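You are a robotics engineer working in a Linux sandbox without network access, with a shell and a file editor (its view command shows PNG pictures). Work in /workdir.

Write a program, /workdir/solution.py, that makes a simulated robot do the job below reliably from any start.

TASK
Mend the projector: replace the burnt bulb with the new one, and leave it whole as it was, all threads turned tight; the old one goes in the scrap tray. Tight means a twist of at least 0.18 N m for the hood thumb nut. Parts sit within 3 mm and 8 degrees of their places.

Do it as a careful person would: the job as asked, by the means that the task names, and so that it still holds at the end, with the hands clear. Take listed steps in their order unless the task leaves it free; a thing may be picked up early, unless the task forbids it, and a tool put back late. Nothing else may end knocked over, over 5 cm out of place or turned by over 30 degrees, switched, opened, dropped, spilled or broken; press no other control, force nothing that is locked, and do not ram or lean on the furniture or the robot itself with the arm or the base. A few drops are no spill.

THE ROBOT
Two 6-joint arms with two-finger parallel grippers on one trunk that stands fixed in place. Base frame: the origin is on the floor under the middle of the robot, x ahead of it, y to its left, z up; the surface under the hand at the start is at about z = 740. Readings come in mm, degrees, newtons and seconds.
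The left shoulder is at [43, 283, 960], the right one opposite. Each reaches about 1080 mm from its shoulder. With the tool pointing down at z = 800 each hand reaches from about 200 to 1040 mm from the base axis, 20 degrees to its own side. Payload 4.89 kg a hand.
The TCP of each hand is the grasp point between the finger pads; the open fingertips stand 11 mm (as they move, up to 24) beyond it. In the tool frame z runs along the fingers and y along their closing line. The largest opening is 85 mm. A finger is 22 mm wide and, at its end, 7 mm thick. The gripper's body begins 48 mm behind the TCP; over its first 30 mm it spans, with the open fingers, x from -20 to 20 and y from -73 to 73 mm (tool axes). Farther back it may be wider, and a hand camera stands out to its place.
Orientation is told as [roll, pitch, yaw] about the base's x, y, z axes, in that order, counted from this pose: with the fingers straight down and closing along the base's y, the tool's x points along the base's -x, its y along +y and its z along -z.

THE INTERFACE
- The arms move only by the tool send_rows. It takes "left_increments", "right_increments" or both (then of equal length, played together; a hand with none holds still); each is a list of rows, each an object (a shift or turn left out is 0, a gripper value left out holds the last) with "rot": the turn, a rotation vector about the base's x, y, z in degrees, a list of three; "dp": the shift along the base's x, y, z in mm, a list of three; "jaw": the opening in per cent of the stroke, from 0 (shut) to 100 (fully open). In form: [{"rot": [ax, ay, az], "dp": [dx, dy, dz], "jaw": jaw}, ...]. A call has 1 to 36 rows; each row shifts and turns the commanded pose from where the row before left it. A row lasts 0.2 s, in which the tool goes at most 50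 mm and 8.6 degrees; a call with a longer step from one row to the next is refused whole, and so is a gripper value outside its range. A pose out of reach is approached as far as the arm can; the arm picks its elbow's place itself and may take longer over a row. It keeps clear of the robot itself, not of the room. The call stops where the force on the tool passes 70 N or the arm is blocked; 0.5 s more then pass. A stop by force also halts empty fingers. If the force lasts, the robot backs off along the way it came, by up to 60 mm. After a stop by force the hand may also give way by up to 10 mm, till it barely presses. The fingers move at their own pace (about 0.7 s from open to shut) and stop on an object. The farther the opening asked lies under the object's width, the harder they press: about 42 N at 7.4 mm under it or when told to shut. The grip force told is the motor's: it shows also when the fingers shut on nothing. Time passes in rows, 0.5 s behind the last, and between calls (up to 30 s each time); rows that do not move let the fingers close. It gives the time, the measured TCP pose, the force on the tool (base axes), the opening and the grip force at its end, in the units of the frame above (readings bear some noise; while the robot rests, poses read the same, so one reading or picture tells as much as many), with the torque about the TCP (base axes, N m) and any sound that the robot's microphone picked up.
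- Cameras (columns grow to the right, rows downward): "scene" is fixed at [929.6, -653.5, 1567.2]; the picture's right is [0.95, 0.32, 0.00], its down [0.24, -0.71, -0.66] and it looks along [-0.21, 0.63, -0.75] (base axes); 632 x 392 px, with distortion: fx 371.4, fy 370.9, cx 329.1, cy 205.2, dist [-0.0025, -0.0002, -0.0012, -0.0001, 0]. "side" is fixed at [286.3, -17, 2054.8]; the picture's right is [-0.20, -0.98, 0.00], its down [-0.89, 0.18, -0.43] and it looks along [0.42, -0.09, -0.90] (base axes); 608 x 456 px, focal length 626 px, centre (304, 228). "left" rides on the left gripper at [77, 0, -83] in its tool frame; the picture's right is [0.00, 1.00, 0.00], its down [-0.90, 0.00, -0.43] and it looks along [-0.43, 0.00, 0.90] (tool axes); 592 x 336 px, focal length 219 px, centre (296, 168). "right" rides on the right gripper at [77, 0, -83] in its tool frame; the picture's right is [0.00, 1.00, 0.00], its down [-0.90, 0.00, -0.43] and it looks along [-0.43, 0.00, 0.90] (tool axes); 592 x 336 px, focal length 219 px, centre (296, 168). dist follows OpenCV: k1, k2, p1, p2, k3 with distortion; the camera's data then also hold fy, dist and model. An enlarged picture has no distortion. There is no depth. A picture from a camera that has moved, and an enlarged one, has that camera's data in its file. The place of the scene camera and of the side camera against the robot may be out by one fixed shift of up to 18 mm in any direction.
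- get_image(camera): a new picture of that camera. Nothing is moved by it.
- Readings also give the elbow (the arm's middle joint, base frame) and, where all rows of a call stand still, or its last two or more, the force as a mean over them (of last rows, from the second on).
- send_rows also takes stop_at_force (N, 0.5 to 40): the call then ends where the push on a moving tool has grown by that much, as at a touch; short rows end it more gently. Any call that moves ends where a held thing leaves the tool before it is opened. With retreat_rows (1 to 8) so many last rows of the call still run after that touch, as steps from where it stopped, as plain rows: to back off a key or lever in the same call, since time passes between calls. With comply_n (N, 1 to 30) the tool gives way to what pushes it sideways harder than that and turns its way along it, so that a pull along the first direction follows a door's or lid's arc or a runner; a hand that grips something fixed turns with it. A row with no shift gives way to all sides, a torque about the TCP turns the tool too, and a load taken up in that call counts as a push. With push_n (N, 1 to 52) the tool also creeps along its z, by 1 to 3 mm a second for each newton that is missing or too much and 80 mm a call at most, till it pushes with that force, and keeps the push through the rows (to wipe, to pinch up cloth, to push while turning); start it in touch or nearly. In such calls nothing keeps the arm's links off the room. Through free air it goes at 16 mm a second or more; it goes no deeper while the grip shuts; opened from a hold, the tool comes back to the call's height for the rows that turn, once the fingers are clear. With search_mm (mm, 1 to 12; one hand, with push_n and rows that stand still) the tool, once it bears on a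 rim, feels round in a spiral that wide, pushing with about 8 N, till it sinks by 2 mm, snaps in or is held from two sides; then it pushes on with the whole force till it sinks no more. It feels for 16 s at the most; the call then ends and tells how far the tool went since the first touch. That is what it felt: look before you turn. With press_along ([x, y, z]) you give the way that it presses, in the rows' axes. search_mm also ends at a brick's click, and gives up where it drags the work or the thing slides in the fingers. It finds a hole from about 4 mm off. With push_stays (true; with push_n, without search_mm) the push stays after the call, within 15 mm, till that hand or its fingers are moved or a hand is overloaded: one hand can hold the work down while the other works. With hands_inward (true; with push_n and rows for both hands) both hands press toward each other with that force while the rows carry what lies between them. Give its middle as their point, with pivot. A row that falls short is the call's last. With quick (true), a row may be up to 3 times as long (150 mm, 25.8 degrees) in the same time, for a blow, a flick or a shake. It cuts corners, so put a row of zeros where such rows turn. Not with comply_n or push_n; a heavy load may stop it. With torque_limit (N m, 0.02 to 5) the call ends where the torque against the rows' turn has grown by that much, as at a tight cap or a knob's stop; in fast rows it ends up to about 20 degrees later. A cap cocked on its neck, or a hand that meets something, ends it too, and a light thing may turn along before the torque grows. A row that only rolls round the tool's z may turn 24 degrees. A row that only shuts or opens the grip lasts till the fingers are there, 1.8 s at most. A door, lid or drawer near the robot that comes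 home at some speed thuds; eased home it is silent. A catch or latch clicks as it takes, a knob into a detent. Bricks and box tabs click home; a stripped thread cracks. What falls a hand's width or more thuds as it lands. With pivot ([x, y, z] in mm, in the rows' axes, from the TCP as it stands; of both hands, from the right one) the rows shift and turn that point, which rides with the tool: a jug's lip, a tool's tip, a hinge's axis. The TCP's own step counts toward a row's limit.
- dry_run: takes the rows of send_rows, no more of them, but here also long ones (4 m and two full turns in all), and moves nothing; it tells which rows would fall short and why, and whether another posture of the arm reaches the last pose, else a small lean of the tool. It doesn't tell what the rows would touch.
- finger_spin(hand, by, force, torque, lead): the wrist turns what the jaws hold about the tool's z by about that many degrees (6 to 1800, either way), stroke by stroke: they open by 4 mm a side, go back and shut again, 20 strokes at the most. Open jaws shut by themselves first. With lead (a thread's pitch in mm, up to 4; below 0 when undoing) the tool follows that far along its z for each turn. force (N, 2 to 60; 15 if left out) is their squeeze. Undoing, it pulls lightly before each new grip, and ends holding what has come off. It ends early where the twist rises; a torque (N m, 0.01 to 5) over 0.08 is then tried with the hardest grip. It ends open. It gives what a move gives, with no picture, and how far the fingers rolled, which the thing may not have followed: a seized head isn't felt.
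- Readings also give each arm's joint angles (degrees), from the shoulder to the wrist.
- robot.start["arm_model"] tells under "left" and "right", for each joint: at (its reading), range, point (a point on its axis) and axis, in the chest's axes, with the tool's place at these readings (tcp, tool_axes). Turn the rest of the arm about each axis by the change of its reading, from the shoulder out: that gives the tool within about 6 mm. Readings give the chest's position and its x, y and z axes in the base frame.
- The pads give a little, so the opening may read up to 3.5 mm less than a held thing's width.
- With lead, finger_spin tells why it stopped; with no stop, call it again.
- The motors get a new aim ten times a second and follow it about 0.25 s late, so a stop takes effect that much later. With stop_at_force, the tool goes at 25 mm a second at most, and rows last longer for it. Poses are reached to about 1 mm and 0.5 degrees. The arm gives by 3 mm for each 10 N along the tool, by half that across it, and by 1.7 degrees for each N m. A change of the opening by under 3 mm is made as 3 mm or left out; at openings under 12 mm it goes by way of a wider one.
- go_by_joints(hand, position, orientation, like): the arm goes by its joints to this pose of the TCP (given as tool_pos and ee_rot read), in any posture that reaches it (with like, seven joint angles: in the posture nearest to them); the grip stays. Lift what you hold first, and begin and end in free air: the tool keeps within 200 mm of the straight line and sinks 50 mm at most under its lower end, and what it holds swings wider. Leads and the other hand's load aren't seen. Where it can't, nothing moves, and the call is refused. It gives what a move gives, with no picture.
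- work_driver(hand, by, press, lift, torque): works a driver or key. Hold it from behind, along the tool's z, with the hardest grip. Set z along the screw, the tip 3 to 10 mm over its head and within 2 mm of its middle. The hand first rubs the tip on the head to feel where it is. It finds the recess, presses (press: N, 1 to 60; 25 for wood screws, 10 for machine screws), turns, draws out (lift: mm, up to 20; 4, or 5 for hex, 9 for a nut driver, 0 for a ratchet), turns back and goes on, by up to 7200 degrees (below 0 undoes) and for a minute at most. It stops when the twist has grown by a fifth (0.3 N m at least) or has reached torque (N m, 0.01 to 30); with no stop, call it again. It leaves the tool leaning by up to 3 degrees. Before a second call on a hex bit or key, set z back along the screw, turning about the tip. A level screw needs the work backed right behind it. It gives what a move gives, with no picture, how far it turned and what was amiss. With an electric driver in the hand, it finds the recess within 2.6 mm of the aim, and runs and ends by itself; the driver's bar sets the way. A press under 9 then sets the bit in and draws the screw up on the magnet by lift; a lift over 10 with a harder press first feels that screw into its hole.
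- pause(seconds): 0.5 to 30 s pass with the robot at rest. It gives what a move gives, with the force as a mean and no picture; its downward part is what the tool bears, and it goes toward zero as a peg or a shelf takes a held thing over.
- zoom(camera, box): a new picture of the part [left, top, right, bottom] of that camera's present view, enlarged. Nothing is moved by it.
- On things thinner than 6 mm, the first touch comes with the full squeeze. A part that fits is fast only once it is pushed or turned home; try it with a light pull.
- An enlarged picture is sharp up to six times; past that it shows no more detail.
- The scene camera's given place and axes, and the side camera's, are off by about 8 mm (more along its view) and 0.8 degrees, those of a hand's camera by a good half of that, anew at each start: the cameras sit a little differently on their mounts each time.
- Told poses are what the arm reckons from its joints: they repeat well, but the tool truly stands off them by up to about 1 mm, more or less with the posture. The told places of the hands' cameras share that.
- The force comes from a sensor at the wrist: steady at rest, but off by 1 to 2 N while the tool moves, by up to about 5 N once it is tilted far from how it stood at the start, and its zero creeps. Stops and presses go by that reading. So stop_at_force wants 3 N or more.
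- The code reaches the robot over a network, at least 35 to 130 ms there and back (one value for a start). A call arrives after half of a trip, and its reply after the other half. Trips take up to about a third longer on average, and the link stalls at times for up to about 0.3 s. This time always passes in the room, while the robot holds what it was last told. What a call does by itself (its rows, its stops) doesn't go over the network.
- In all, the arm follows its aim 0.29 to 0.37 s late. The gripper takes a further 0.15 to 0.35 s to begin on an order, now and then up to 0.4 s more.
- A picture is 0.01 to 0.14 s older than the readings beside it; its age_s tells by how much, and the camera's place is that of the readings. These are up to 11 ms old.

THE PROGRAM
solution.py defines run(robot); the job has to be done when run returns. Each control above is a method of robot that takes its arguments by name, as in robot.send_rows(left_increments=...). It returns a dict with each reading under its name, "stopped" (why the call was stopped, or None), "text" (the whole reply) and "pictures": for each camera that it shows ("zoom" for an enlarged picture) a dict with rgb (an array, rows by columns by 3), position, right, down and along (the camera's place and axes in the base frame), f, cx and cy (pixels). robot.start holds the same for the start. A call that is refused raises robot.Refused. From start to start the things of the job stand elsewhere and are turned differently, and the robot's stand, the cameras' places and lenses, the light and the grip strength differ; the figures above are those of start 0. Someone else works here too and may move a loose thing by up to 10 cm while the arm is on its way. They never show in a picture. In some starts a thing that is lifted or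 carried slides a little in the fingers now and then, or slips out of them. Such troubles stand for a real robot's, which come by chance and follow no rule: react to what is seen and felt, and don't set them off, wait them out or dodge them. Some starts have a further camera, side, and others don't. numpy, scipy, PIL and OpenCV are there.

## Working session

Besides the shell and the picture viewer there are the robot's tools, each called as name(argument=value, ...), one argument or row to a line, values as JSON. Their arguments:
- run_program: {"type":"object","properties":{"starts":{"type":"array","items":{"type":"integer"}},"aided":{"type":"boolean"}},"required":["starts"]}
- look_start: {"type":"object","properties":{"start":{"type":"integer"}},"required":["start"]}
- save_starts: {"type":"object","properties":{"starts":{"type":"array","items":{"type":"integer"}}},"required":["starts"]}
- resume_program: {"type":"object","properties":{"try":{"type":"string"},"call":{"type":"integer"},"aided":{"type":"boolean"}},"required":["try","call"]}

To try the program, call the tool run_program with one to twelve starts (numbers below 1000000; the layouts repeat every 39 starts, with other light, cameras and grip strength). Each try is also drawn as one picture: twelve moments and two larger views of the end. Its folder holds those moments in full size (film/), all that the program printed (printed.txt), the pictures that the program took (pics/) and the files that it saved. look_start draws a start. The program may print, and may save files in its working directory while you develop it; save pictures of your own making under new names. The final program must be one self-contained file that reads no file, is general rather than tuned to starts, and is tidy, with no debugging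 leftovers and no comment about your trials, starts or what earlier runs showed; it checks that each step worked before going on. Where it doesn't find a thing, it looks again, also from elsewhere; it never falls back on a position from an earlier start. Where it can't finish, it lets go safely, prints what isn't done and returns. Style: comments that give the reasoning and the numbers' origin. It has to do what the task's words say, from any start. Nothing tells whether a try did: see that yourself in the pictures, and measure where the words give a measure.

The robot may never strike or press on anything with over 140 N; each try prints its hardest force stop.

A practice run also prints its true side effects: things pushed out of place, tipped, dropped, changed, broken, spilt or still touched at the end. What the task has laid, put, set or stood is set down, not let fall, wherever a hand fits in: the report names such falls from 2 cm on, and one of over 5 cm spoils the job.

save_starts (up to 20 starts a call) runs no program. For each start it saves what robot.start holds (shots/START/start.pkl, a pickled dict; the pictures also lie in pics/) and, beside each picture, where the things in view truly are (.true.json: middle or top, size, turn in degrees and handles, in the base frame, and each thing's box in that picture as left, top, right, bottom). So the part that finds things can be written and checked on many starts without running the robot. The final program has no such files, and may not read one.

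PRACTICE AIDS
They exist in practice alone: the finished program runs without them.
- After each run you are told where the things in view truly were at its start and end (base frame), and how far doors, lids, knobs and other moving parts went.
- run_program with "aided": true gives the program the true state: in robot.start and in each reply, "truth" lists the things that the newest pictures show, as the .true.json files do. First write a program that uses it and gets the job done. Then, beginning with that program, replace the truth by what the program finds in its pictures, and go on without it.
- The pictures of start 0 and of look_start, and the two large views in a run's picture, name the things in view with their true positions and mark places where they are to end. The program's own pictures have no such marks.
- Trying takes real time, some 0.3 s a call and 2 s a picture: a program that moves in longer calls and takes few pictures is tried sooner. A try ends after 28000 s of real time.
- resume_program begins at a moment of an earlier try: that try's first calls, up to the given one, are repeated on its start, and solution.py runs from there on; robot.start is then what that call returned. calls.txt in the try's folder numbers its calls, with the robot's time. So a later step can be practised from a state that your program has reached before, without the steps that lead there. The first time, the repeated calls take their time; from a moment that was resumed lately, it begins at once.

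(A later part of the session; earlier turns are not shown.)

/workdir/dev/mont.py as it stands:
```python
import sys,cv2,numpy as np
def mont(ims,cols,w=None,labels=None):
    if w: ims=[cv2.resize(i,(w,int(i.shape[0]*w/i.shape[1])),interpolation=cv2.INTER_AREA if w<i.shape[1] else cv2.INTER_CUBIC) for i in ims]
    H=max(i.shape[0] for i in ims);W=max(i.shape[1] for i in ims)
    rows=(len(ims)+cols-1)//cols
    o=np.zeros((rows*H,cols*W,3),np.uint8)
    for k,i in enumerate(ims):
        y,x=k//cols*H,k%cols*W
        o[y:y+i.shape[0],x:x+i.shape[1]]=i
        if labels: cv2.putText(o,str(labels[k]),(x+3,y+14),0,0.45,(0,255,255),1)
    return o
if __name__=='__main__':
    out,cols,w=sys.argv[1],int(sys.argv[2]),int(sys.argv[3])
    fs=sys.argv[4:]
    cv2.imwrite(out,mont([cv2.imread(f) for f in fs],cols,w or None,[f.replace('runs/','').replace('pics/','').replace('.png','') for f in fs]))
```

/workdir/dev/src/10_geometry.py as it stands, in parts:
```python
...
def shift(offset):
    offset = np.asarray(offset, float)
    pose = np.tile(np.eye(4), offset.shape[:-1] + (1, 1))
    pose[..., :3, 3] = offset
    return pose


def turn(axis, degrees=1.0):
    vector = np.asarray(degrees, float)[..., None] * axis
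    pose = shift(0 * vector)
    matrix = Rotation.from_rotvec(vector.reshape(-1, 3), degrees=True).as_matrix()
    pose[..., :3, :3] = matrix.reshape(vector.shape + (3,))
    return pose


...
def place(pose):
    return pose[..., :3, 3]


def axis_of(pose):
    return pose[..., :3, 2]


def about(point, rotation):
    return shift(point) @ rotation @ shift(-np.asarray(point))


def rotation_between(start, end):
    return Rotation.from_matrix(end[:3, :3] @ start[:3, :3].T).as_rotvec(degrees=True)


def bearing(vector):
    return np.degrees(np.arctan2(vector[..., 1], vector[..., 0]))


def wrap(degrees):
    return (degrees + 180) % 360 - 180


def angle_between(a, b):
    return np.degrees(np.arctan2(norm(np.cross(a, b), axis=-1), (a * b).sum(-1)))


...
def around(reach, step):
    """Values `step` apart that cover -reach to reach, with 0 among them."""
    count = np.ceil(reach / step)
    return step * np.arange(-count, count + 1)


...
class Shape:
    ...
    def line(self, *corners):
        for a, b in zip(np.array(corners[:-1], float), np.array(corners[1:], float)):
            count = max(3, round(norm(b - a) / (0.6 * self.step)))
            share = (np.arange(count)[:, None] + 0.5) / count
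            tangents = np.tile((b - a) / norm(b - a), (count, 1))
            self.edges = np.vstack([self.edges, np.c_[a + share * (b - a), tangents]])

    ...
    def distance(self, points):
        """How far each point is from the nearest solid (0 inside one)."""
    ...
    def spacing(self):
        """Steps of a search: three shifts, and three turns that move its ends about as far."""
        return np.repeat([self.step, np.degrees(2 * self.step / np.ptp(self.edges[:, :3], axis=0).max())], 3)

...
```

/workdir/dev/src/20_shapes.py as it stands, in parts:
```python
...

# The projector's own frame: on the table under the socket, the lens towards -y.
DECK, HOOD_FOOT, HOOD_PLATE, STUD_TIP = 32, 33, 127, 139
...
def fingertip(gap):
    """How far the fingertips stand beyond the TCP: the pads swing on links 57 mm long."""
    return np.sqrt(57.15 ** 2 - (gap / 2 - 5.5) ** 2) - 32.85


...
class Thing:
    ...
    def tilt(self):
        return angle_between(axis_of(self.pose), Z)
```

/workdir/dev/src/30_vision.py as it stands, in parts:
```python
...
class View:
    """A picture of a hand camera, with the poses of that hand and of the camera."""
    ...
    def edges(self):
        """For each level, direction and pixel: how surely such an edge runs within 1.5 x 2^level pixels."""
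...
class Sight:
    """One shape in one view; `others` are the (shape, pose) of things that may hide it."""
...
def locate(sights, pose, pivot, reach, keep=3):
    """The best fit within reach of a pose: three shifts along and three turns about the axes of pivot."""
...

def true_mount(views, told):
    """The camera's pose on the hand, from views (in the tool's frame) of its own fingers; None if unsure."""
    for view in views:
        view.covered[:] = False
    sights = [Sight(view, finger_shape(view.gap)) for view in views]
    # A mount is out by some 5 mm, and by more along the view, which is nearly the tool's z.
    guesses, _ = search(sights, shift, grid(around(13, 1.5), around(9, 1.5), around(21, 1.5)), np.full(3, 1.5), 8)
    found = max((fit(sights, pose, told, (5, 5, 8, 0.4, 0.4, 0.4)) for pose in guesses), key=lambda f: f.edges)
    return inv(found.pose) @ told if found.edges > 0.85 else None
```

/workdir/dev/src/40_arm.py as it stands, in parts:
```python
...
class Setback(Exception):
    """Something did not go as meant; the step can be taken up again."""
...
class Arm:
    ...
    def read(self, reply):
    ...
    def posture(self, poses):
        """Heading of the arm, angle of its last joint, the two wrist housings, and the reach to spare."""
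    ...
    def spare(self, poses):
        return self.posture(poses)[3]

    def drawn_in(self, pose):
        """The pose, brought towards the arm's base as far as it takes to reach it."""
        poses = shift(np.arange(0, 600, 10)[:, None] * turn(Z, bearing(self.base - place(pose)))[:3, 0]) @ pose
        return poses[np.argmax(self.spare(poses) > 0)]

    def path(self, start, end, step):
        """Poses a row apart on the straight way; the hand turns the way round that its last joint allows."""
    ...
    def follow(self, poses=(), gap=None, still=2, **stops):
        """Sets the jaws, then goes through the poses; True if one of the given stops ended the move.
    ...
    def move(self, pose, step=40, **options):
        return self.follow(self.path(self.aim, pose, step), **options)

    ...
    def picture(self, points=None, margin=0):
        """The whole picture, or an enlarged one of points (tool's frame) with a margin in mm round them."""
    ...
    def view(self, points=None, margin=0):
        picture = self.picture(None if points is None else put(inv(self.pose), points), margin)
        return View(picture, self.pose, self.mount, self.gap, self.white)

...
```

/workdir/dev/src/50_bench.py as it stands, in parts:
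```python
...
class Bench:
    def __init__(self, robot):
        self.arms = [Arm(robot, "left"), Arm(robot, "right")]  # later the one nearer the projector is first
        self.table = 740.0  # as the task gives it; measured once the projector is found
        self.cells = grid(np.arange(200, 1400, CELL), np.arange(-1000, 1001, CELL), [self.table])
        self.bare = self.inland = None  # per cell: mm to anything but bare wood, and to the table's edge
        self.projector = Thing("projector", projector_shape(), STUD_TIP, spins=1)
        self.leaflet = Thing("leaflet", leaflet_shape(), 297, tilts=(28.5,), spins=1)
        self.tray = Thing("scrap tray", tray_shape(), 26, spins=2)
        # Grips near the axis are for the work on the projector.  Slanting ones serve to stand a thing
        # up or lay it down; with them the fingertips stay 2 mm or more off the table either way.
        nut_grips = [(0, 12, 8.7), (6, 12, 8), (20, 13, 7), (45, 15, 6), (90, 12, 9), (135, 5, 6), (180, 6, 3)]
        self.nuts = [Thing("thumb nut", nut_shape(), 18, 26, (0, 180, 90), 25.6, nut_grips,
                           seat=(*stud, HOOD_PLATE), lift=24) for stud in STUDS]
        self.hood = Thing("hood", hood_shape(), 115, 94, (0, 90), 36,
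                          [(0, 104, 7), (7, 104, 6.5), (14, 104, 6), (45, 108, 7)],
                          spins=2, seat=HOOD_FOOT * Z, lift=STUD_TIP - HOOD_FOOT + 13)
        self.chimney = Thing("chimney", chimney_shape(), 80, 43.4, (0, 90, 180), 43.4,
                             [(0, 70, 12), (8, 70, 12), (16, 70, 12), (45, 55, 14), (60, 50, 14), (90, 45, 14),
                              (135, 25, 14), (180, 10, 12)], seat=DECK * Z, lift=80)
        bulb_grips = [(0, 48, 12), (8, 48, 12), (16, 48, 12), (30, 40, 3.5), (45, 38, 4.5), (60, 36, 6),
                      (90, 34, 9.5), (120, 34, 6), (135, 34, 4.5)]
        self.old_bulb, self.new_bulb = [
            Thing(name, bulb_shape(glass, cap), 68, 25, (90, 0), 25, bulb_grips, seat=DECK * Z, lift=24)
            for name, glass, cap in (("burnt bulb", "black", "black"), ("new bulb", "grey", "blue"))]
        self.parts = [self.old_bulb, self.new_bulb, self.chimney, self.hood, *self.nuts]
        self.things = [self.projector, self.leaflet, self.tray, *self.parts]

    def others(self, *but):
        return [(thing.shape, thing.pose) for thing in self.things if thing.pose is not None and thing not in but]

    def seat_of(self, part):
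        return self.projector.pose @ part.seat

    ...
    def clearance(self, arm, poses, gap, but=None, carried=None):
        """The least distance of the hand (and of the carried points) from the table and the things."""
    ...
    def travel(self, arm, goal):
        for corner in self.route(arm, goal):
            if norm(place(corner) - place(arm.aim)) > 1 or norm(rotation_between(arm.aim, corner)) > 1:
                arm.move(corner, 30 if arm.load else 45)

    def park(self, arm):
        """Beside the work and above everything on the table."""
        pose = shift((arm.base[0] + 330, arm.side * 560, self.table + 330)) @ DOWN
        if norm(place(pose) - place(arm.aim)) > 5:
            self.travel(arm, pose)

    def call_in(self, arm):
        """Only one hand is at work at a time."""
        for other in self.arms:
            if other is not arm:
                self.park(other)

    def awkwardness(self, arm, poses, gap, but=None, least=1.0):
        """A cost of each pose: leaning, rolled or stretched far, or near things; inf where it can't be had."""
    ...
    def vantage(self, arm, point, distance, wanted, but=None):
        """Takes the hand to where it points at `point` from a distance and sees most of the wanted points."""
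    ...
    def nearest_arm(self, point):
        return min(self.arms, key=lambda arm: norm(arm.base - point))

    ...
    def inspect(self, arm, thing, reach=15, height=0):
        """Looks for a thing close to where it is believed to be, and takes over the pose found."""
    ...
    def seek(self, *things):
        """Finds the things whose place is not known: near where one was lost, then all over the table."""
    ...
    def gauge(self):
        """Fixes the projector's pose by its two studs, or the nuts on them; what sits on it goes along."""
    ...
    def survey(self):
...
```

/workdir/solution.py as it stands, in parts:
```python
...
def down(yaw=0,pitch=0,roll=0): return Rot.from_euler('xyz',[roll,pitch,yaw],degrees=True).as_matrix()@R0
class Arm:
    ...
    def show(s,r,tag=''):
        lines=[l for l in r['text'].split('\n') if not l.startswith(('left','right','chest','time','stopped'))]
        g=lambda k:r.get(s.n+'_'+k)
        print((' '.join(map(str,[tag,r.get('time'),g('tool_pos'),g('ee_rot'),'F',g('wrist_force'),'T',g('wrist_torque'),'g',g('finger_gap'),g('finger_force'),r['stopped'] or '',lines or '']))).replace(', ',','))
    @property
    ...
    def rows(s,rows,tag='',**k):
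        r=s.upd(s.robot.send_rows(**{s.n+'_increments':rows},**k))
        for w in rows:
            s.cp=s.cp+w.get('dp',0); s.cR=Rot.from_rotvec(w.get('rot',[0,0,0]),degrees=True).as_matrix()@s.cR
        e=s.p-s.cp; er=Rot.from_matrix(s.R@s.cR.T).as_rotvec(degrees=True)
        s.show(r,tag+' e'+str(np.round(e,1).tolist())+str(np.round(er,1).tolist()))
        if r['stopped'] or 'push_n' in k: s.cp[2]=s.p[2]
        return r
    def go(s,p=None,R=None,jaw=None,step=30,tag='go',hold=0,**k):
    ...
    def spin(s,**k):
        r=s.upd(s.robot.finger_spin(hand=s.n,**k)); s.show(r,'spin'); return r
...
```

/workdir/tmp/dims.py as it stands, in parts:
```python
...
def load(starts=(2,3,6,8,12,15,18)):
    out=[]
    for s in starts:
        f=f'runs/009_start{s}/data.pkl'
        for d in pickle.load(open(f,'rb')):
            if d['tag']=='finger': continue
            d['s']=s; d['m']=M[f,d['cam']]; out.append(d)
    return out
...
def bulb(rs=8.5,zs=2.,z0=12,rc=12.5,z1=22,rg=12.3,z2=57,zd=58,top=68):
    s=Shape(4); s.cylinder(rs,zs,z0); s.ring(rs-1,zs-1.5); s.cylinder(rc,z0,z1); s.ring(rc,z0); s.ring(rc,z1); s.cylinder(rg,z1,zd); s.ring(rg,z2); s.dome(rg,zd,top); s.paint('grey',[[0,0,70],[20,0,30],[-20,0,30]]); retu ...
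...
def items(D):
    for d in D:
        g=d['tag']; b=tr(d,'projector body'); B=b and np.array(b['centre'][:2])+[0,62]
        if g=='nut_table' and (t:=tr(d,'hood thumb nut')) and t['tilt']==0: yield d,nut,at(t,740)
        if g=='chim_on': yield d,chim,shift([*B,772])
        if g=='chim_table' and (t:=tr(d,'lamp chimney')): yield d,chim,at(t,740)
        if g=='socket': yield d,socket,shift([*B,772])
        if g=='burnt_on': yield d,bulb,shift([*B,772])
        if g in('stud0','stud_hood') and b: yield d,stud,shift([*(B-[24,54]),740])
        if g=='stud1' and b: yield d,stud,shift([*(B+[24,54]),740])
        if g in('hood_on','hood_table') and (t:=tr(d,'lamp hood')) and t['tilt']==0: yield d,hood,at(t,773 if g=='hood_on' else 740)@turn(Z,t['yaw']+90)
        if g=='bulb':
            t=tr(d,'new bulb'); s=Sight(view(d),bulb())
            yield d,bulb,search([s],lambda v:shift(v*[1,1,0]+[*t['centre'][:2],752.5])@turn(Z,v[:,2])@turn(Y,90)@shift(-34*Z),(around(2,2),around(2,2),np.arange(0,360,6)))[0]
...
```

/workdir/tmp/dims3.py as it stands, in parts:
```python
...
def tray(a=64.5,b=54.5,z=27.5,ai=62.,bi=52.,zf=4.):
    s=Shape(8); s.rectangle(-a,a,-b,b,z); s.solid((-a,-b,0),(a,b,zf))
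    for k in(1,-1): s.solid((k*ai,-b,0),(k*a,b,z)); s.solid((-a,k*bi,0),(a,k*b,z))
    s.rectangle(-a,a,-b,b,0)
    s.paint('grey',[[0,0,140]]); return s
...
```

```bash
cd /workdir && cat > dev/src/60_hands.py <<'E'

# ------------------------------------------------------------------------------
# Taking a part up and setting it down.
# ------------------------------------------------------------------------------

HOVER = 20  # a part is carried this high over the table
TOUCH = 3.5  # N; the force reading is off by up to 2 N while the tool moves


class Hands(Bench):
    @staticmethod
    def standoff(part):
        """The step back along the fingers from which the camera sees the part above the fingertips."""
        return shift(-(46 + 0.35 * part.radius) * Z)

    def grip_cost(self, arm, part, poses, lift):
        """The cost of hand poses at a part, with the way there and the lift from there."""
        gap, back = part.width + PLAY, self.standoff(part)
        cost = self.awkwardness(arm, poses, gap, part)
        for nearby in (poses @ back, poses @ shift(place(back) / 3), shift(lift * Z) @ poses):
            good = np.isfinite(cost)
            cost[good] += 0.2 * self.awkwardness(arm, nearby[good], gap, part) if good.any() else 0
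        return cost

    def lift_for(self, part):
        return part.lift if self.seated(part) else HOVER

    def plan(self, part, targets, mounting=False):
        """The easiest (arm, grip, target) that brings the part to one of the targets in one go, or None."""
        grips, plans = part.grips, []
        if mounting or self.seated(part):
            grips = grips[angle_between(axis_of(grips), -Z) < 17]
        holders = [arm for arm in self.arms if arm.load is part]
        for arm in holders or self.arms[:1 if mounting or self.seated(part) else 2]:
            own = arm.grip[None] if holders else grips
            ends = targets @ own[:, None]
            own = own[((arm.spare(ends) > 0) & (axis_of(ends)[..., 2] < -0.45)).any(1)]
            if len(own):
                first = np.zeros(1) if holders else self.grip_cost(arm, part, part.pose @ own, self.lift_for(part))
                best = np.argsort(first)[:24]
                cost = first[best, None] + self.grip_cost(arm, part, targets @ own[best, None],
                                                          part.lift if mounting else HOVER)
                grip, target = np.unravel_index(cost.argmin(), cost.shape)
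                plans.append((cost.min(), arm, own[best[grip]], targets[target]))
        plans = [plan for plan in plans if np.isfinite(plan[0])]
        return min(plans, key=lambda plan: plan[0])[1:] if plans else None

    def take(self, arm, part, grip):
        """Looks at the part, grips it, frees it and lifts it."""
        if arm.load is part:
            return
        back = self.standoff(part)
        self.call_in(arm)
        self.travel(arm, part.pose @ grip @ back)
        arm.follow(gap=part.width + PLAY)
        if not self.inspect(arm, part):
            raise self.lose(part)
        goal, centre = part.pose @ grip, part.centre()
        if arm.spare(np.array([goal, goal @ back])).min() < -2 or self.clearance(arm, goal, arm.gap, part) < 0:
            raise Setback(f"the {part.name} needs another grip")
        arm.move(goal @ back, still=0)
        if arm.move(goal, 5, stop_at_force=5):
            arm.rise(1)
        # It may have been moved even now, so it is looked at once more between the open fingers.
        if (norm(place(arm.pose) - place(goal)) > 3 or not self.inspect(arm, part, 4)
                or norm(part.centre() - centre) > 2.5):
            arm.move(goal @ back, 15)
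            raise Setback(f"the {part.name} is not between the fingers")
        lift = self.lift_for(part)
        top = arm.aim[2, 3] + lift
        self.free(arm, part, grip)
        if arm.rise(top - arm.aim[2, 3], 5, stop_at_force=15):
            arm.rise(-lift, 3, stop_at_force=20)
            self.release(arm)
            raise Setback(f"the {part.name} is caught")
        self.measure_grip(arm)

    def free(self, arm, part, grip):
        """Takes hold of a part that lies between the open fingers."""
        self.shut(arm, part)
        arm.load, arm.grip = part, inv(part.pose) @ arm.pose

    def shut(self, arm, part):
        arm.follow(gap=part.width - SQUEEZE)
        if not -4 < arm.gap - part.width < 2.5:  # the pads give by up to 3.5 mm
            self.back_off(arm, part)
            raise Setback(f"the fingers did not close on the {part.name}")

    def back_off(self, arm, part):
        arm.follow(gap=part.width + PLAY)
        arm.move(arm.drawn_in(arm.aim @ self.standoff(part)), 12)

    def release(self, arm):
        part, arm.load = arm.load, None
        self.back_off(arm, part)

    def measure_grip(self, arm):
        """Sees how the part sits in the fingers: between flat pads it can slide, and tip about their line."""
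        part = arm.load
        sights = [Sight(arm.view(put(part.pose, part.skin), 10), part.shape)]
        pads = arm.pose @ shift((fingertip(part.width) - 8) * Z)
        slid = locate(sights, part.pose, pads, (6, 1.4, 9, 0, 0, 0))
        tipped = locate(sights, part.pose, pads, (9, 1.4, 12, 1, 20, 1), keep=5)
        found = tipped if tipped.edges > slid.edges + 0.06 else slid
        if found.edges > 0.5:
            part.pose, arm.grip = found.pose, inv(found.pose) @ arm.pose

    def carry(self, arm, target, height):
        """Brings the held part over the target, and lines it up by how it then sits in the fingers."""
        self.travel(arm, shift(height * Z) @ target @ arm.grip)
        self.measure_grip(arm)
        poses = shift(np.outer((0, height), Z)) @ target @ arm.grip
        if arm.spare(poses).min() < -2:
            raise Setback(f"the {arm.load.name} has slid too far in the fingers")
        arm.move(poses[1])

    @staticmethod
    def lower(arm, target, slow):
        """Lowers the held part till it touches, gently over the last `slow` mm; gives its height over the target."""
        if (arm.load.pose[2, 3] < target[2, 3] + slow + 2
                or not arm.move(shift(slow * Z) @ target @ arm.grip, 4, stop_at_force=TOUCH + 1)):
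            arm.move(shift(-5 * Z) @ target @ arm.grip, 1.2, stop_at_force=TOUCH)
        return arm.load.pose[2, 3] - target[2, 3]

    def set_down(self, arm, target, height=HOVER):
        part = arm.load
        self.carry(arm, target, height)
        if self.lower(arm, target, 8) > 7:
            arm.rise(height)
            raise Setback(f"the {part.name} came down on something")
        self.release(arm)
        part.pose = target
        if not self.inspect(arm, part):
            raise self.lose(part)

    def free_spots(self, part, arms):
        """A few places on bare wood, clear of things and of the edge, that these arms reach well; nearest first."""
        good = (self.bare > 0.7 * part.radius + 20) & (self.inland > part.radius + 110)
        for arm in arms:
            good &= abs(norm((self.cells - arm.base)[:, :2], axis=1) - 610) < 170
        for shape, pose in self.others(part):
            good &= shape.distance(put(inv(pose), self.cells + 20 * Z)) > part.radius + 75
        spots = self.cells[good]
        for _ in range(6):
            if len(spots):
                spot = spots[norm(spots - part.centre(), axis=1).argmin()]
                spots = spots[norm(spots - spot, axis=1) > 70]
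                yield spot

    def set_aside(self, part, also=None):
        """Stands a part on the table for the working arm (and the arm `also`), or gets it a step nearer to that.

        A grip at 45 degrees to the axis allows a quarter turn.  What cannot be stood up at once is laid
        with its top towards the working arm, from where it can be; or at least brought closer.
        """
        spots = list(self.free_spots(part, {self.arms[0], also or self.arms[0]}))
        for rest in sorted(part.rests, key=lambda rest: -rest[2, 2]):
            for spot in spots:
                yaws = around(30 if abs(rest[2, 2]) < 0.5 else 180, 15) + bearing(self.arms[0].base - spot)
                plan = self.plan(part, shift(spot) @ turn(Z, yaws) @ rest)
                if plan:
                    arm, grip, target = plan
                    self.take(arm, part, grip)
                    return self.set_down(arm, target)
        raise Setback(f"no hand can get at the {part.name}")

E
cat > dev/src/70_job.py <<'E'

# ------------------------------------------------------------------------------
# The repair.
# ------------------------------------------------------------------------------

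PITCH, THREAD = 1.0, 7.0  # a nut rises 1 mm a turn and lies loose on its stud 7 mm over the hood
TIGHT = 0.27  # N m: half as much again as the 0.18 asked, and short of where the pads slip on the nut
PRESS = 52  # N: push fits go home under 45 N at most


class Repair(Hands):
    def __init__(self, robot):
        super().__init__(robot)
        self.finished = set()  # parts seen and felt to be where they are to end

    def lose(self, thing):
        self.finished.discard(thing)
        return super().lose(thing)

    # -- thumb nuts

    def room_to_spin(self, arm, nut, way):
        """How far the hand can turn about the nut, anticlockwise from above (way 1) or clockwise (-1)."""
        angles = way * np.arange(10, 330, 4)
        poses = about(place(nut.pose), turn(Z, angles)) @ arm.aim
        good = (arm.spare(shift(3 * Z) @ poses) > 0) & (self.clearance(arm, poses, nut.width + PLAY, nut) > -1)
        count = np.cumprod(good).sum()
        return angles[count - 1] if count else 0

    def fresh_grip(self, arm, nut, grip, way):
        """Opens, centres on the nut, winds the wrist back and shuts; gives the open hand's force and twist."""
        yaw = bearing((arm.aim @ inv(grip))[:3, 0])
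        arm.move(shift(place(nut.pose)) @ turn(Z, yaw) @ grip, gap=nut.width + PLAY, still=0)
        arm.spin(place(nut.pose), self.room_to_spin(arm, nut, -way))
        unloaded = arm.force[2], arm.torque[2]
        self.shut(arm, nut)
        return unloaded

    def stroke(self, arm, nut, way, **options):
        """Turns the gripped nut as far as the wrist goes, following its thread; gives the turns made."""
        degrees, height = self.room_to_spin(arm, nut, way), self.height(nut)
        rise = np.clip(height + PITCH * degrees / 360, 0, THREAD) - height
        arm.spin(place(nut.pose), degrees, rise, **options)
        nut.pose = shift(rise * Z) @ nut.pose
        return max(abs(degrees), 30) / 360

    def height(self, part):
        return part.pose[2, 3] - self.seat_of(part)[2, 3]

    def unscrew(self, arm, nut, grip):
        turns = 0
        while turns < 2.5 * THREAD / PITCH:
            weight, _ = self.fresh_grip(arm, nut, grip, 1)
            turns += self.stroke(arm, nut, 1, still=0)
            if self.height(nut) > THREAD - 2.5:
                # Pulled up by 3 mm, a nut that is still on its thread holds the hand back with 6 N or more.
                held = inv(nut.pose) @ arm.pose
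                arm.rise(3)
                if arm.force[2] > weight - 3.5:
                    arm.load, arm.grip = nut, held
                    return
                arm.rise(-3, still=0)
        self.back_off(arm, nut)
        raise Setback("a thumb nut does not come off")

    def screw_on(self, arm, nut, grip):
        """Runs the nut down its stud, on whose tip it has been set, and tightens it; True if it got tight."""
        arm.load, nut.pose = None, shift(THREAD * Z) @ self.seat_of(nut)
        turns, zero, twist = 0, 0.0, 0.0
        while turns < 1.8 * THREAD / PITCH:
            # A light push makes the thread catch in the first turn.
            turns += self.stroke(arm, nut, -1, pace=11.5, torque_limit=0.2, **({"push_n": 4} if turns < 1 else {}))
            if "torque" in arm.stopped:
                break
            _, zero = self.fresh_grip(arm, nut, grip, -1)
        else:
            return False
        # Only a reading at rest can be trusted, so the last of the turn is made in small steps.
        for _ in range(60):
            if not self.room_to_spin(arm, nut, -1):
                _, zero = self.fresh_grip(arm, nut, grip, -1)
            arm.spin(place(nut.pose), -2)
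            twist = max(twist, arm.torque[2] - zero)
            if twist > TIGHT:
                break
        print(f"A thumb nut is turned to {twist:.2f} N m.")
        return twist > 0.22  # the 0.18 asked, and the reading's noise

    # -- bulbs

    def pull_out(self, arm):
        """Pulls the held bulb out of the socket's catch, about 3 N harder with each step."""
        start, weight = arm.pose, arm.force[2]
        for _ in range(18):
            arm.rise(1.5)
            risen = arm.pose[2, 3] - start[2, 3]
            if "pop" in arm.heard or risen > 3 and arm.force[2] > weight - 3:
                return
            if risen > 4:
                break
        arm.move(start, 3)
        self.release(arm)
        raise Setback("the bulb does not come out")

    def press_home(self, arm):
        """Presses the held bulb down, about 4 N harder with each step; True once it is heard to snap in."""
        start, weight, snapped = arm.aim, arm.force[2], False
        while not snapped and arm.force[2] - weight < PRESS and start[2, 3] - arm.pose[2, 3] < 12:
            arm.rise(-2)
            snapped = "snap" in arm.heard or "click" in arm.heard
        arm.move(shift((arm.pose[2, 3] - start[2, 3] - 0.5) * Z) @ start, 3)
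        return snapped

    def free(self, arm, part, grip):
        seated = self.seated(part)
        if seated and part in self.nuts:
            return self.unscrew(arm, part, grip)
        super().free(arm, part, grip)
        if seated and part in (self.old_bulb, self.new_bulb):
            self.pull_out(arm)

    def look_at_tray(self, arm):
        self.vantage(arm, self.tray.centre(), 130, put(self.tray.pose, self.tray.shape.edges[::6, :3]), self.tray)
        if not self.inspect(arm, self.tray, 20):
            self.lose(self.tray)
            self.seek(self.tray)

    def in_tray(self):
        inside = put(inv(self.tray.pose) @ self.old_bulb.pose, self.old_bulb.skin)
        return (abs(inside).max(0) < (65, 55, TRAY_FLOOR + 32)).all()

    def scrap(self, bulb):
        """Lays the burnt bulb in the tray, by way of the table where one grip or one arm won't do."""
        def plan():
            return self.plan(bulb, self.tray.pose @ shift(TRAY_FLOOR * Z) @ bulb.spins @ bulb.rests[0])

        if not self.in_tray():
            choice = plan()
            if not choice:
                return self.set_aside(bulb, also=self.nearest_arm(self.tray.centre()))
            arm, grip, _ = choice
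            self.take(arm, bulb, grip)
            self.look_at_tray(arm)
            choice = plan()
            if not choice:
                raise Setback("the tray needs another grip")
            self.call_in(arm)
            self.set_down(arm, choice[2], 40)
            if not self.inspect(arm, self.tray):
                self.look_at_tray(arm)
        if self.in_tray():
            self.finished.add(bulb)

    # -- putting it together

    def insert(self, arm, target):
        """Lowers the held part onto its seat; where it lands on a rim instead, tries a little to each side."""
        part = arm.load
        for offset in [0 * X, 0 * X, *(1.6 * turn(Z, np.arange(0, 360, 90))[:, :3, 0])]:
            arm.move(shift(offset + self.height(part) * Z) @ target @ arm.grip)
            # Rims and stud tips stop a part 9 mm or more over its seat, a nut 12 mm.
            if self.lower(arm, shift(offset) @ target, 18) < (THREAD + 2.7 if part in self.nuts else 4):
                return
            arm.rise(6)
            self.measure_grip(arm)
        arm.rise(part.lift - self.height(part))
        raise Setback(f"the {part.name} does not go onto its seat")

    def check_seated(self, arm, part):
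        """Looks at a part from where the hand is; the task allows it 3 mm and 8 degrees."""
        if not self.inspect(arm, part, 6, height=10):
            raise self.lose(part)
        if norm(place(part.pose) - place(self.seat_of(part))) > 2.6 or part.tilt() > 6:
            self.finished.discard(part)
            raise Setback(f"the {part.name} does not sit right")
        part.pose = shift(-self.height(part) * Z) @ part.pose

    def mount(self, part):
        def plan():
            return self.plan(part, self.seat_of(part) @ part.spins, mounting=True)

        if any(arm.load for arm in self.arms) or not plan():
            return self.set_aside(part)
        self.gauge()
        beneath = self.parts[self.parts.index(part) - 1]
        if beneath is not self.old_bulb:
            self.check_seated(self.arms[0], beneath)
        choice = plan()
        if not choice:
            raise Setback(f"the {part.name}'s seat is out of reach")
        arm, grip, target = choice
        self.take(arm, part, grip)
        self.carry(arm, target, part.lift)
        if part in self.nuts:  # wound back first, so that the first stroke is a long one
            back = self.room_to_spin(arm, part, 1)
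            arm.spin(place(target), back)
            target = target @ turn(Z, back)
        self.insert(arm, target)
        fast = (self.screw_on(arm, part, grip) if part in self.nuts
                else self.press_home(arm) if part is self.new_bulb else True)
        arm.load = None
        self.back_off(arm, part)
        self.check_seated(arm, part)
        if not fast:
            raise Setback(f"the {part.name} is not fast")
        self.finished.add(part)

    def advance(self):
        """Makes the next move, chosen from where things now are, so that a mishap needs no plan of its own."""
        if self.bare is None:
            return self.survey()
        lost = [thing for thing in (self.tray, *self.parts) if thing.pose is None]
        if lost:
            return self.seek(*lost)
        part = next(part for part in self.parts if part not in self.finished)
        for outer in self.parts[:self.parts.index(part):-1]:
            aloft = put(outer.pose, outer.skin)[:, 2].min() > self.table + 8
            if any(arm.load is outer for arm in self.arms) or aloft and not (part in self.nuts and self.seated(outer)):
                self.finished.discard(outer)
                return self.set_aside(outer)
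        return self.scrap(part) if part is self.old_bulb else self.mount(part)

    def work(self):
        setbacks = 0
        for _ in range(50):  # about 15 moves when all goes well
            try:
                if len(self.finished) == len(self.parts):
                    return
                self.advance()
                setbacks = 0
            except (Setback, self.arms[0].robot.Refused) as trouble:
                print(f"Setback: {trouble}.")
                setbacks += 1
                if setbacks == 6:
                    return

    def withdraw(self):
        """Puts down whatever is still held and takes both hands clear."""
        for arm in sorted(self.arms, key=lambda arm: abs(arm.aim[1, 3])):
            try:
                if arm.load:
                    self.set_aside(arm.load)
            except (Setback, arm.robot.Refused) as trouble:
                print(f"Setback: {trouble}.")
            try:
                if arm.load:
                    arm.rise(self.table - arm.aim[2, 3], 3, stop_at_force=TOUCH + 1)
                    self.release(arm)
                self.park(arm)
            except (Setback, arm.robot.Refused) as trouble:
                print(f"The {arm.name} hand stays where it is: {trouble}.")


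def run(robot):
    repair = Repair(robot)
    repair.work()
    repair.withdraw()
    left = [part.name for part in repair.parts if part not in repair.finished]
    print("Not done, not in its final place: " + ", ".join(left) + "." if left else "The projector is mended.")
E
cat > dev/src/00_head.py <<'E'
"""Mends the slide projector: the burnt bulb is replaced and laid in the scrap tray.

The order is the leaflet's.  Both thumb nuts, the hood and the glass chimney come off
and are stood on the table; the burnt bulb is pulled out and scrapped; the new one is
stood up, taken from above and pressed in till it snaps; then chimney, hood and nuts
go back, and the nuts are turned tight.

Everything is found with the two hand cameras, which are first calibrated on their own
fingers.  A part is looked at before it is gripped, in the fingers, and after it is let go.
"""
E
cat > dev/wrap.py <<'E'

# ===================== DEV WRAPPER =====================
import sys,os,pickle,time,traceback,functools
_run=run
def run(robot):
    np.set_printoptions(precision=1,suppress=True,linewidth=200)
    out=sys.stdout; log=open('log.txt','w',buffering=1); S=dict(t=0,truth={},depth=0,n=0,calls=0,job=None); REC=[]; said=[]
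    class Tee:
        def write(s,x):
            if x.strip(): log.write(f"## {S['t']:.0f} {x}\n"); said.append(f"{S['t']:.0f}:{x}")
        def flush(s): pass
    def L(*a): log.write(f"{S['t']:5.0f} "+' '*S['depth']+' '.join(map(str,a))+'\n')
    def P(T): return 'None' if T is None else f"{place(T)} tilt{angle_between(axis_of(T),Z):.0f} b{bearing(axis_of(T)) if abs(T[2,2])<.99 else bearing(T[:3,0]):.0f}"
    class R:
        start=robot.start; Refused=robot.Refused
        def __getattr__(s,n):
            def f(**k):
                r=getattr(robot,n)(**k); S['calls']+=1
                S['t']=r.get('time',S['t'])
                if r.get('truth') is not None: S['truth']=r['truth']
                if n=='send_rows':
                    a=[x for x in k if x.endswith('increments')][0]; h=a.split('_')[0]; rows=k[a]; g=lambda x:np.array(r.get(h+'_'+x))
                    L('.',S['calls'],h[0],len(rows),{x:v for x,v in k.items() if x!=a} or '',g('tool_pos'),g('ee_rot'),'F',g('wrist_force'),'Tz',g('wrist_torque')[2],'g',g('finger_gap'),(r['stopped'] or '')[:75],r.get('heard') or '')
                return r
            return f
    NAMES={'thumb nut':'hood thumb nut','hood':'lamp hood','chimney':'lamp chimney','projector':'projector body'}
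    def err(th):
        c=[t for t in S['truth'] if t['name']==NAMES.get(th.name,th.name) and 'centre' in t]
        if not c or th.name=='leaflet': return ''
        if th.pose is None: return 'true '+str([(t['centre'],t['tilt']) for t in c])
        m=th.centre() if th.name!='projector' else place(th.pose@shift((0,-62,69)))
        t=min(c,key=lambda t:norm(t['centre']-m)); return f"err {m-t['centre']} truetilt {t['tilt']}"
    def show(x):
        if isinstance(x,(Thing,Arm)): return x.name
        if isinstance(x,np.ndarray): return P(x) if x.shape==(4,4) else str(x) if x.size<5 else '[]'
        if isinstance(x,tuple): return '('+', '.join(map(show,x))+')'
        return f'{x:.2f}' if isinstance(x,float) else type(x).__name__ if isinstance(x,View) else str(x)
    def trace(cls,name,enter=True):
        f=getattr(cls,name)
        @functools.wraps(f)
        def g(self,*a,**k):
            S['job']=self if isinstance(self,Bench) else S['job']
            if enter: L('>',name,*map(show,a))
            S['depth']+=1; t0=time.process_time(); old=S.get('ctx'); S['ctx']=name
            th=[x for x in a if isinstance(x,Thing)] or [x.load for x in a if isinstance(x,Arm) and x.load]
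            if th: S['thing']=th[0].name
            try: r=f(self,*a,**k)
            finally: S['depth']-=1; S['ctx']=old
            dt=time.process_time()-t0
            if name=='plan' and r: L('<plan',a[0].name,r[0].name,f'grip{angle_between(axis_of(r[1]),-Z):.0f} ->',P(r[2]),f'cpu{dt:.1f}')
            elif not enter: L('<',name,*[x.name for x in th[:1]],show(r),*([P(th[0].pose),err(th[0])] if th else []),f'cpu{dt:.1f}')
            return r
        setattr(cls,name,g)
    for n in 'survey seek gauge take set_aside set_down mount scrap unscrew screw_on insert press_home pull_out park vantage withdraw rummage'.split():
        if hasattr(Repair,n): trace(Repair,n)
    for n in 'inspect spot measure_grip plan'.split(): trace(Repair,n,False)
    G=globals(); _loc=locate; _tm=true_mount; _vi=View.__init__
    def vi(self,picture,hand,mount,gap,white):
        _vi(self,picture,hand,mount,gap,white); self.no=S['calls']
        j=S['job']; REC.append(dict(no=self.no,jpg=cv2.imencode('.png',picture['rgb'])[1],pic={k:picture[k] for k in('f','cx','cy')},hand=hand,mount=mount,gap=gap,white=white,ctx=S.get('ctx'),thing=S.get('thing'),truth=S['truth'],poses=[t.pose for t in j.things],table=j.table,loc=[]))
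    View.__init__=vi
    def loc(sights,pose,pivot,reach,keep=3):
        f=_loc(sights,pose,pivot,reach,keep); d=inv(pivot)@f.pose@inv(pose)@pivot
        L('locate',sights[0].view.no,np.array(reach,float),'->',np.r_[place(d),rotation_between(np.eye(4),d)],f'e{f.edges:.2f} c{f.colours:.2f}')
        [r for r in REC if r['no']==sights[0].view.no][-1]['loc'].append(dict(pose=pose,pivot=pivot,reach=reach,found=tuple(f),step=sights[0].shape.step))
        return f
    def tm(v,t):
        m=_tm(v,t); L('mount',None if m is None else np.r_[place(inv(t)@m),rotation_between(np.eye(4),inv(t)@m)]); return m
    G['locate']=loc; G['true_mount']=tm
    sys.stdout=Tee()
    try:
        if 'hook' in G: hook(S,L)
        _run(R())
    except Exception:
        log.write(traceback.format_exc()); said.append(traceback.format_exc()[-700:])
    finally:
        sys.stdout=out; j=S['job']; pickle.dump(dict(rec=REC,bare=j.bare,inland=j.inland,poses=[t.pose for t in j.things],aims=[(a.name,a.aim) for a in j.arms],start={k:v for k,v in robot.start.items()}),open('data.pkl','wb')); log.close()
    print(' | '.join(said).replace('A thumb nut is turned to','T').replace('Setback: ','!').replace('The projector is mended.','OK')[-900:])
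E
cat > dev/build.sh <<'E'
#!/bin/bash
cd /workdir; cat dev/src/[0-8]*.py > solution.py
[ "$1" = final ] || cat dev/wrap.py $1 >> solution.py
python3 -m py_compile solution.py && wc -l solution.py
E
chmod +x dev/build.sh; dev/build.sh; python3 -m pyflakes solution.py 2>&1 | head
cat > tmp/t3.py <<'E'
exec(open('dev/lib.py').read())
st=pickle.load(open('shots/2/start.pkl','rb'))
class Rb: start=st; Refused=ValueError
J=Repair(Rb)
for a in J.arms:
    print(a.name,st[a.name+'_joint angles'],a.posture(a.pose))
    print(a.posture(about(place(a.pose),turn(Z,30))@a.pose)[:2])
    P=a.path(a.pose,shift((700,0,800))@turn(Y,-45)@turn(Z,120)@DOWN,40); print(len(P),a.posture(P)[1], max(norm(rotation_between(p,q)) for p,q in zip(P,P[1:])))
print(np.array(st['arm_model']['left']['point'])+[0,0,960])
print([(t.name,len(t.skin),round(t.radius),len(t.grips),len(t.shape.edges)+2*len(t.shape.walls),t.shape.spacing()[3]) for t in J.things])
E
python3 tmp/t3.py
```

```text
1602 solution.py
python3.13: No module named pyflakes
left [-8.5, 11.4, 0.0, 85.2, 96.6, 90.0, -8.5] (np.float64(8.464981357412837), np.float64(-8.464981357412835), array([[ 548.19,  357.08, 1331.3 ],
       [ 529.49,  482.7 , 1331.3 ]]), array(211.25))
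(np.float64(8.464981357412837), np.float64(21.53501864258716))
20 [ -0.7    7.11  14.96  22.83  30.72  38.6   46.46  54.3   62.09  69.83  77.49  85.08  92.57  99.97 107.25 114.43 121.48 128.4  135.19 141.85] 6.4076417392272464
right [10.4, 11.0, 0.0, 89.0, 100.0, 90.0, 10.4] (np.float64(10.430747843142194), np.float64(-10.430747843142194), array([[ 495.35, -203.7 , 1309.4 ],
       [ 518.35, -328.61, 1309.4 ]]), array(229.55))
(np.float64(10.430747843142194), np.float64(19.5692521568578))
20 [-5.42 -0.4   4.65  9.72 14.83 19.97 25.15 30.38 35.66 40.99 46.38 51.84 57.36 62.95 68.61 74.36 80.17 86.08 92.06 98.14] 6.4076417392272464
[[  60.   420.   960. ]
 [  80.3  283.5  960. ]
 [  80.3  283.5  960. ]
 [ 144.3  425.5 1376.6]
 [ 529.4  482.8 1331.3]
 [ 548.1  357.2 1331.3]
 [ 647.   371.8 1231.3]]
[('projector', 1202, 224, 0, 329, np.float64(3.944631980246631)), ('leaflet', 378, 265, 0, 150, np.float64(4.344703659759797)), ('scrap tray', 490, 84, 0, 98, np.float64(7.16197243913529)), ('burnt bulb', 394, 34, 408, 199, np.float64(7.916515304052823)), ('new bulb', 394, 34, 408, 199, np.float64(7.916515304052823)), ('chimney', 388, 45, 360, 189, np.float64(7.252630318111687)), ('hood', 624, 108, 28, 304, np.float64(5.861460819752667)), ('thumb nut', 188, 15, 312, 152, np.float64(13.281244130231137)), ('thumb nut', 188, 15, 312, 152, np.float64(13.281244130231137))]
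```

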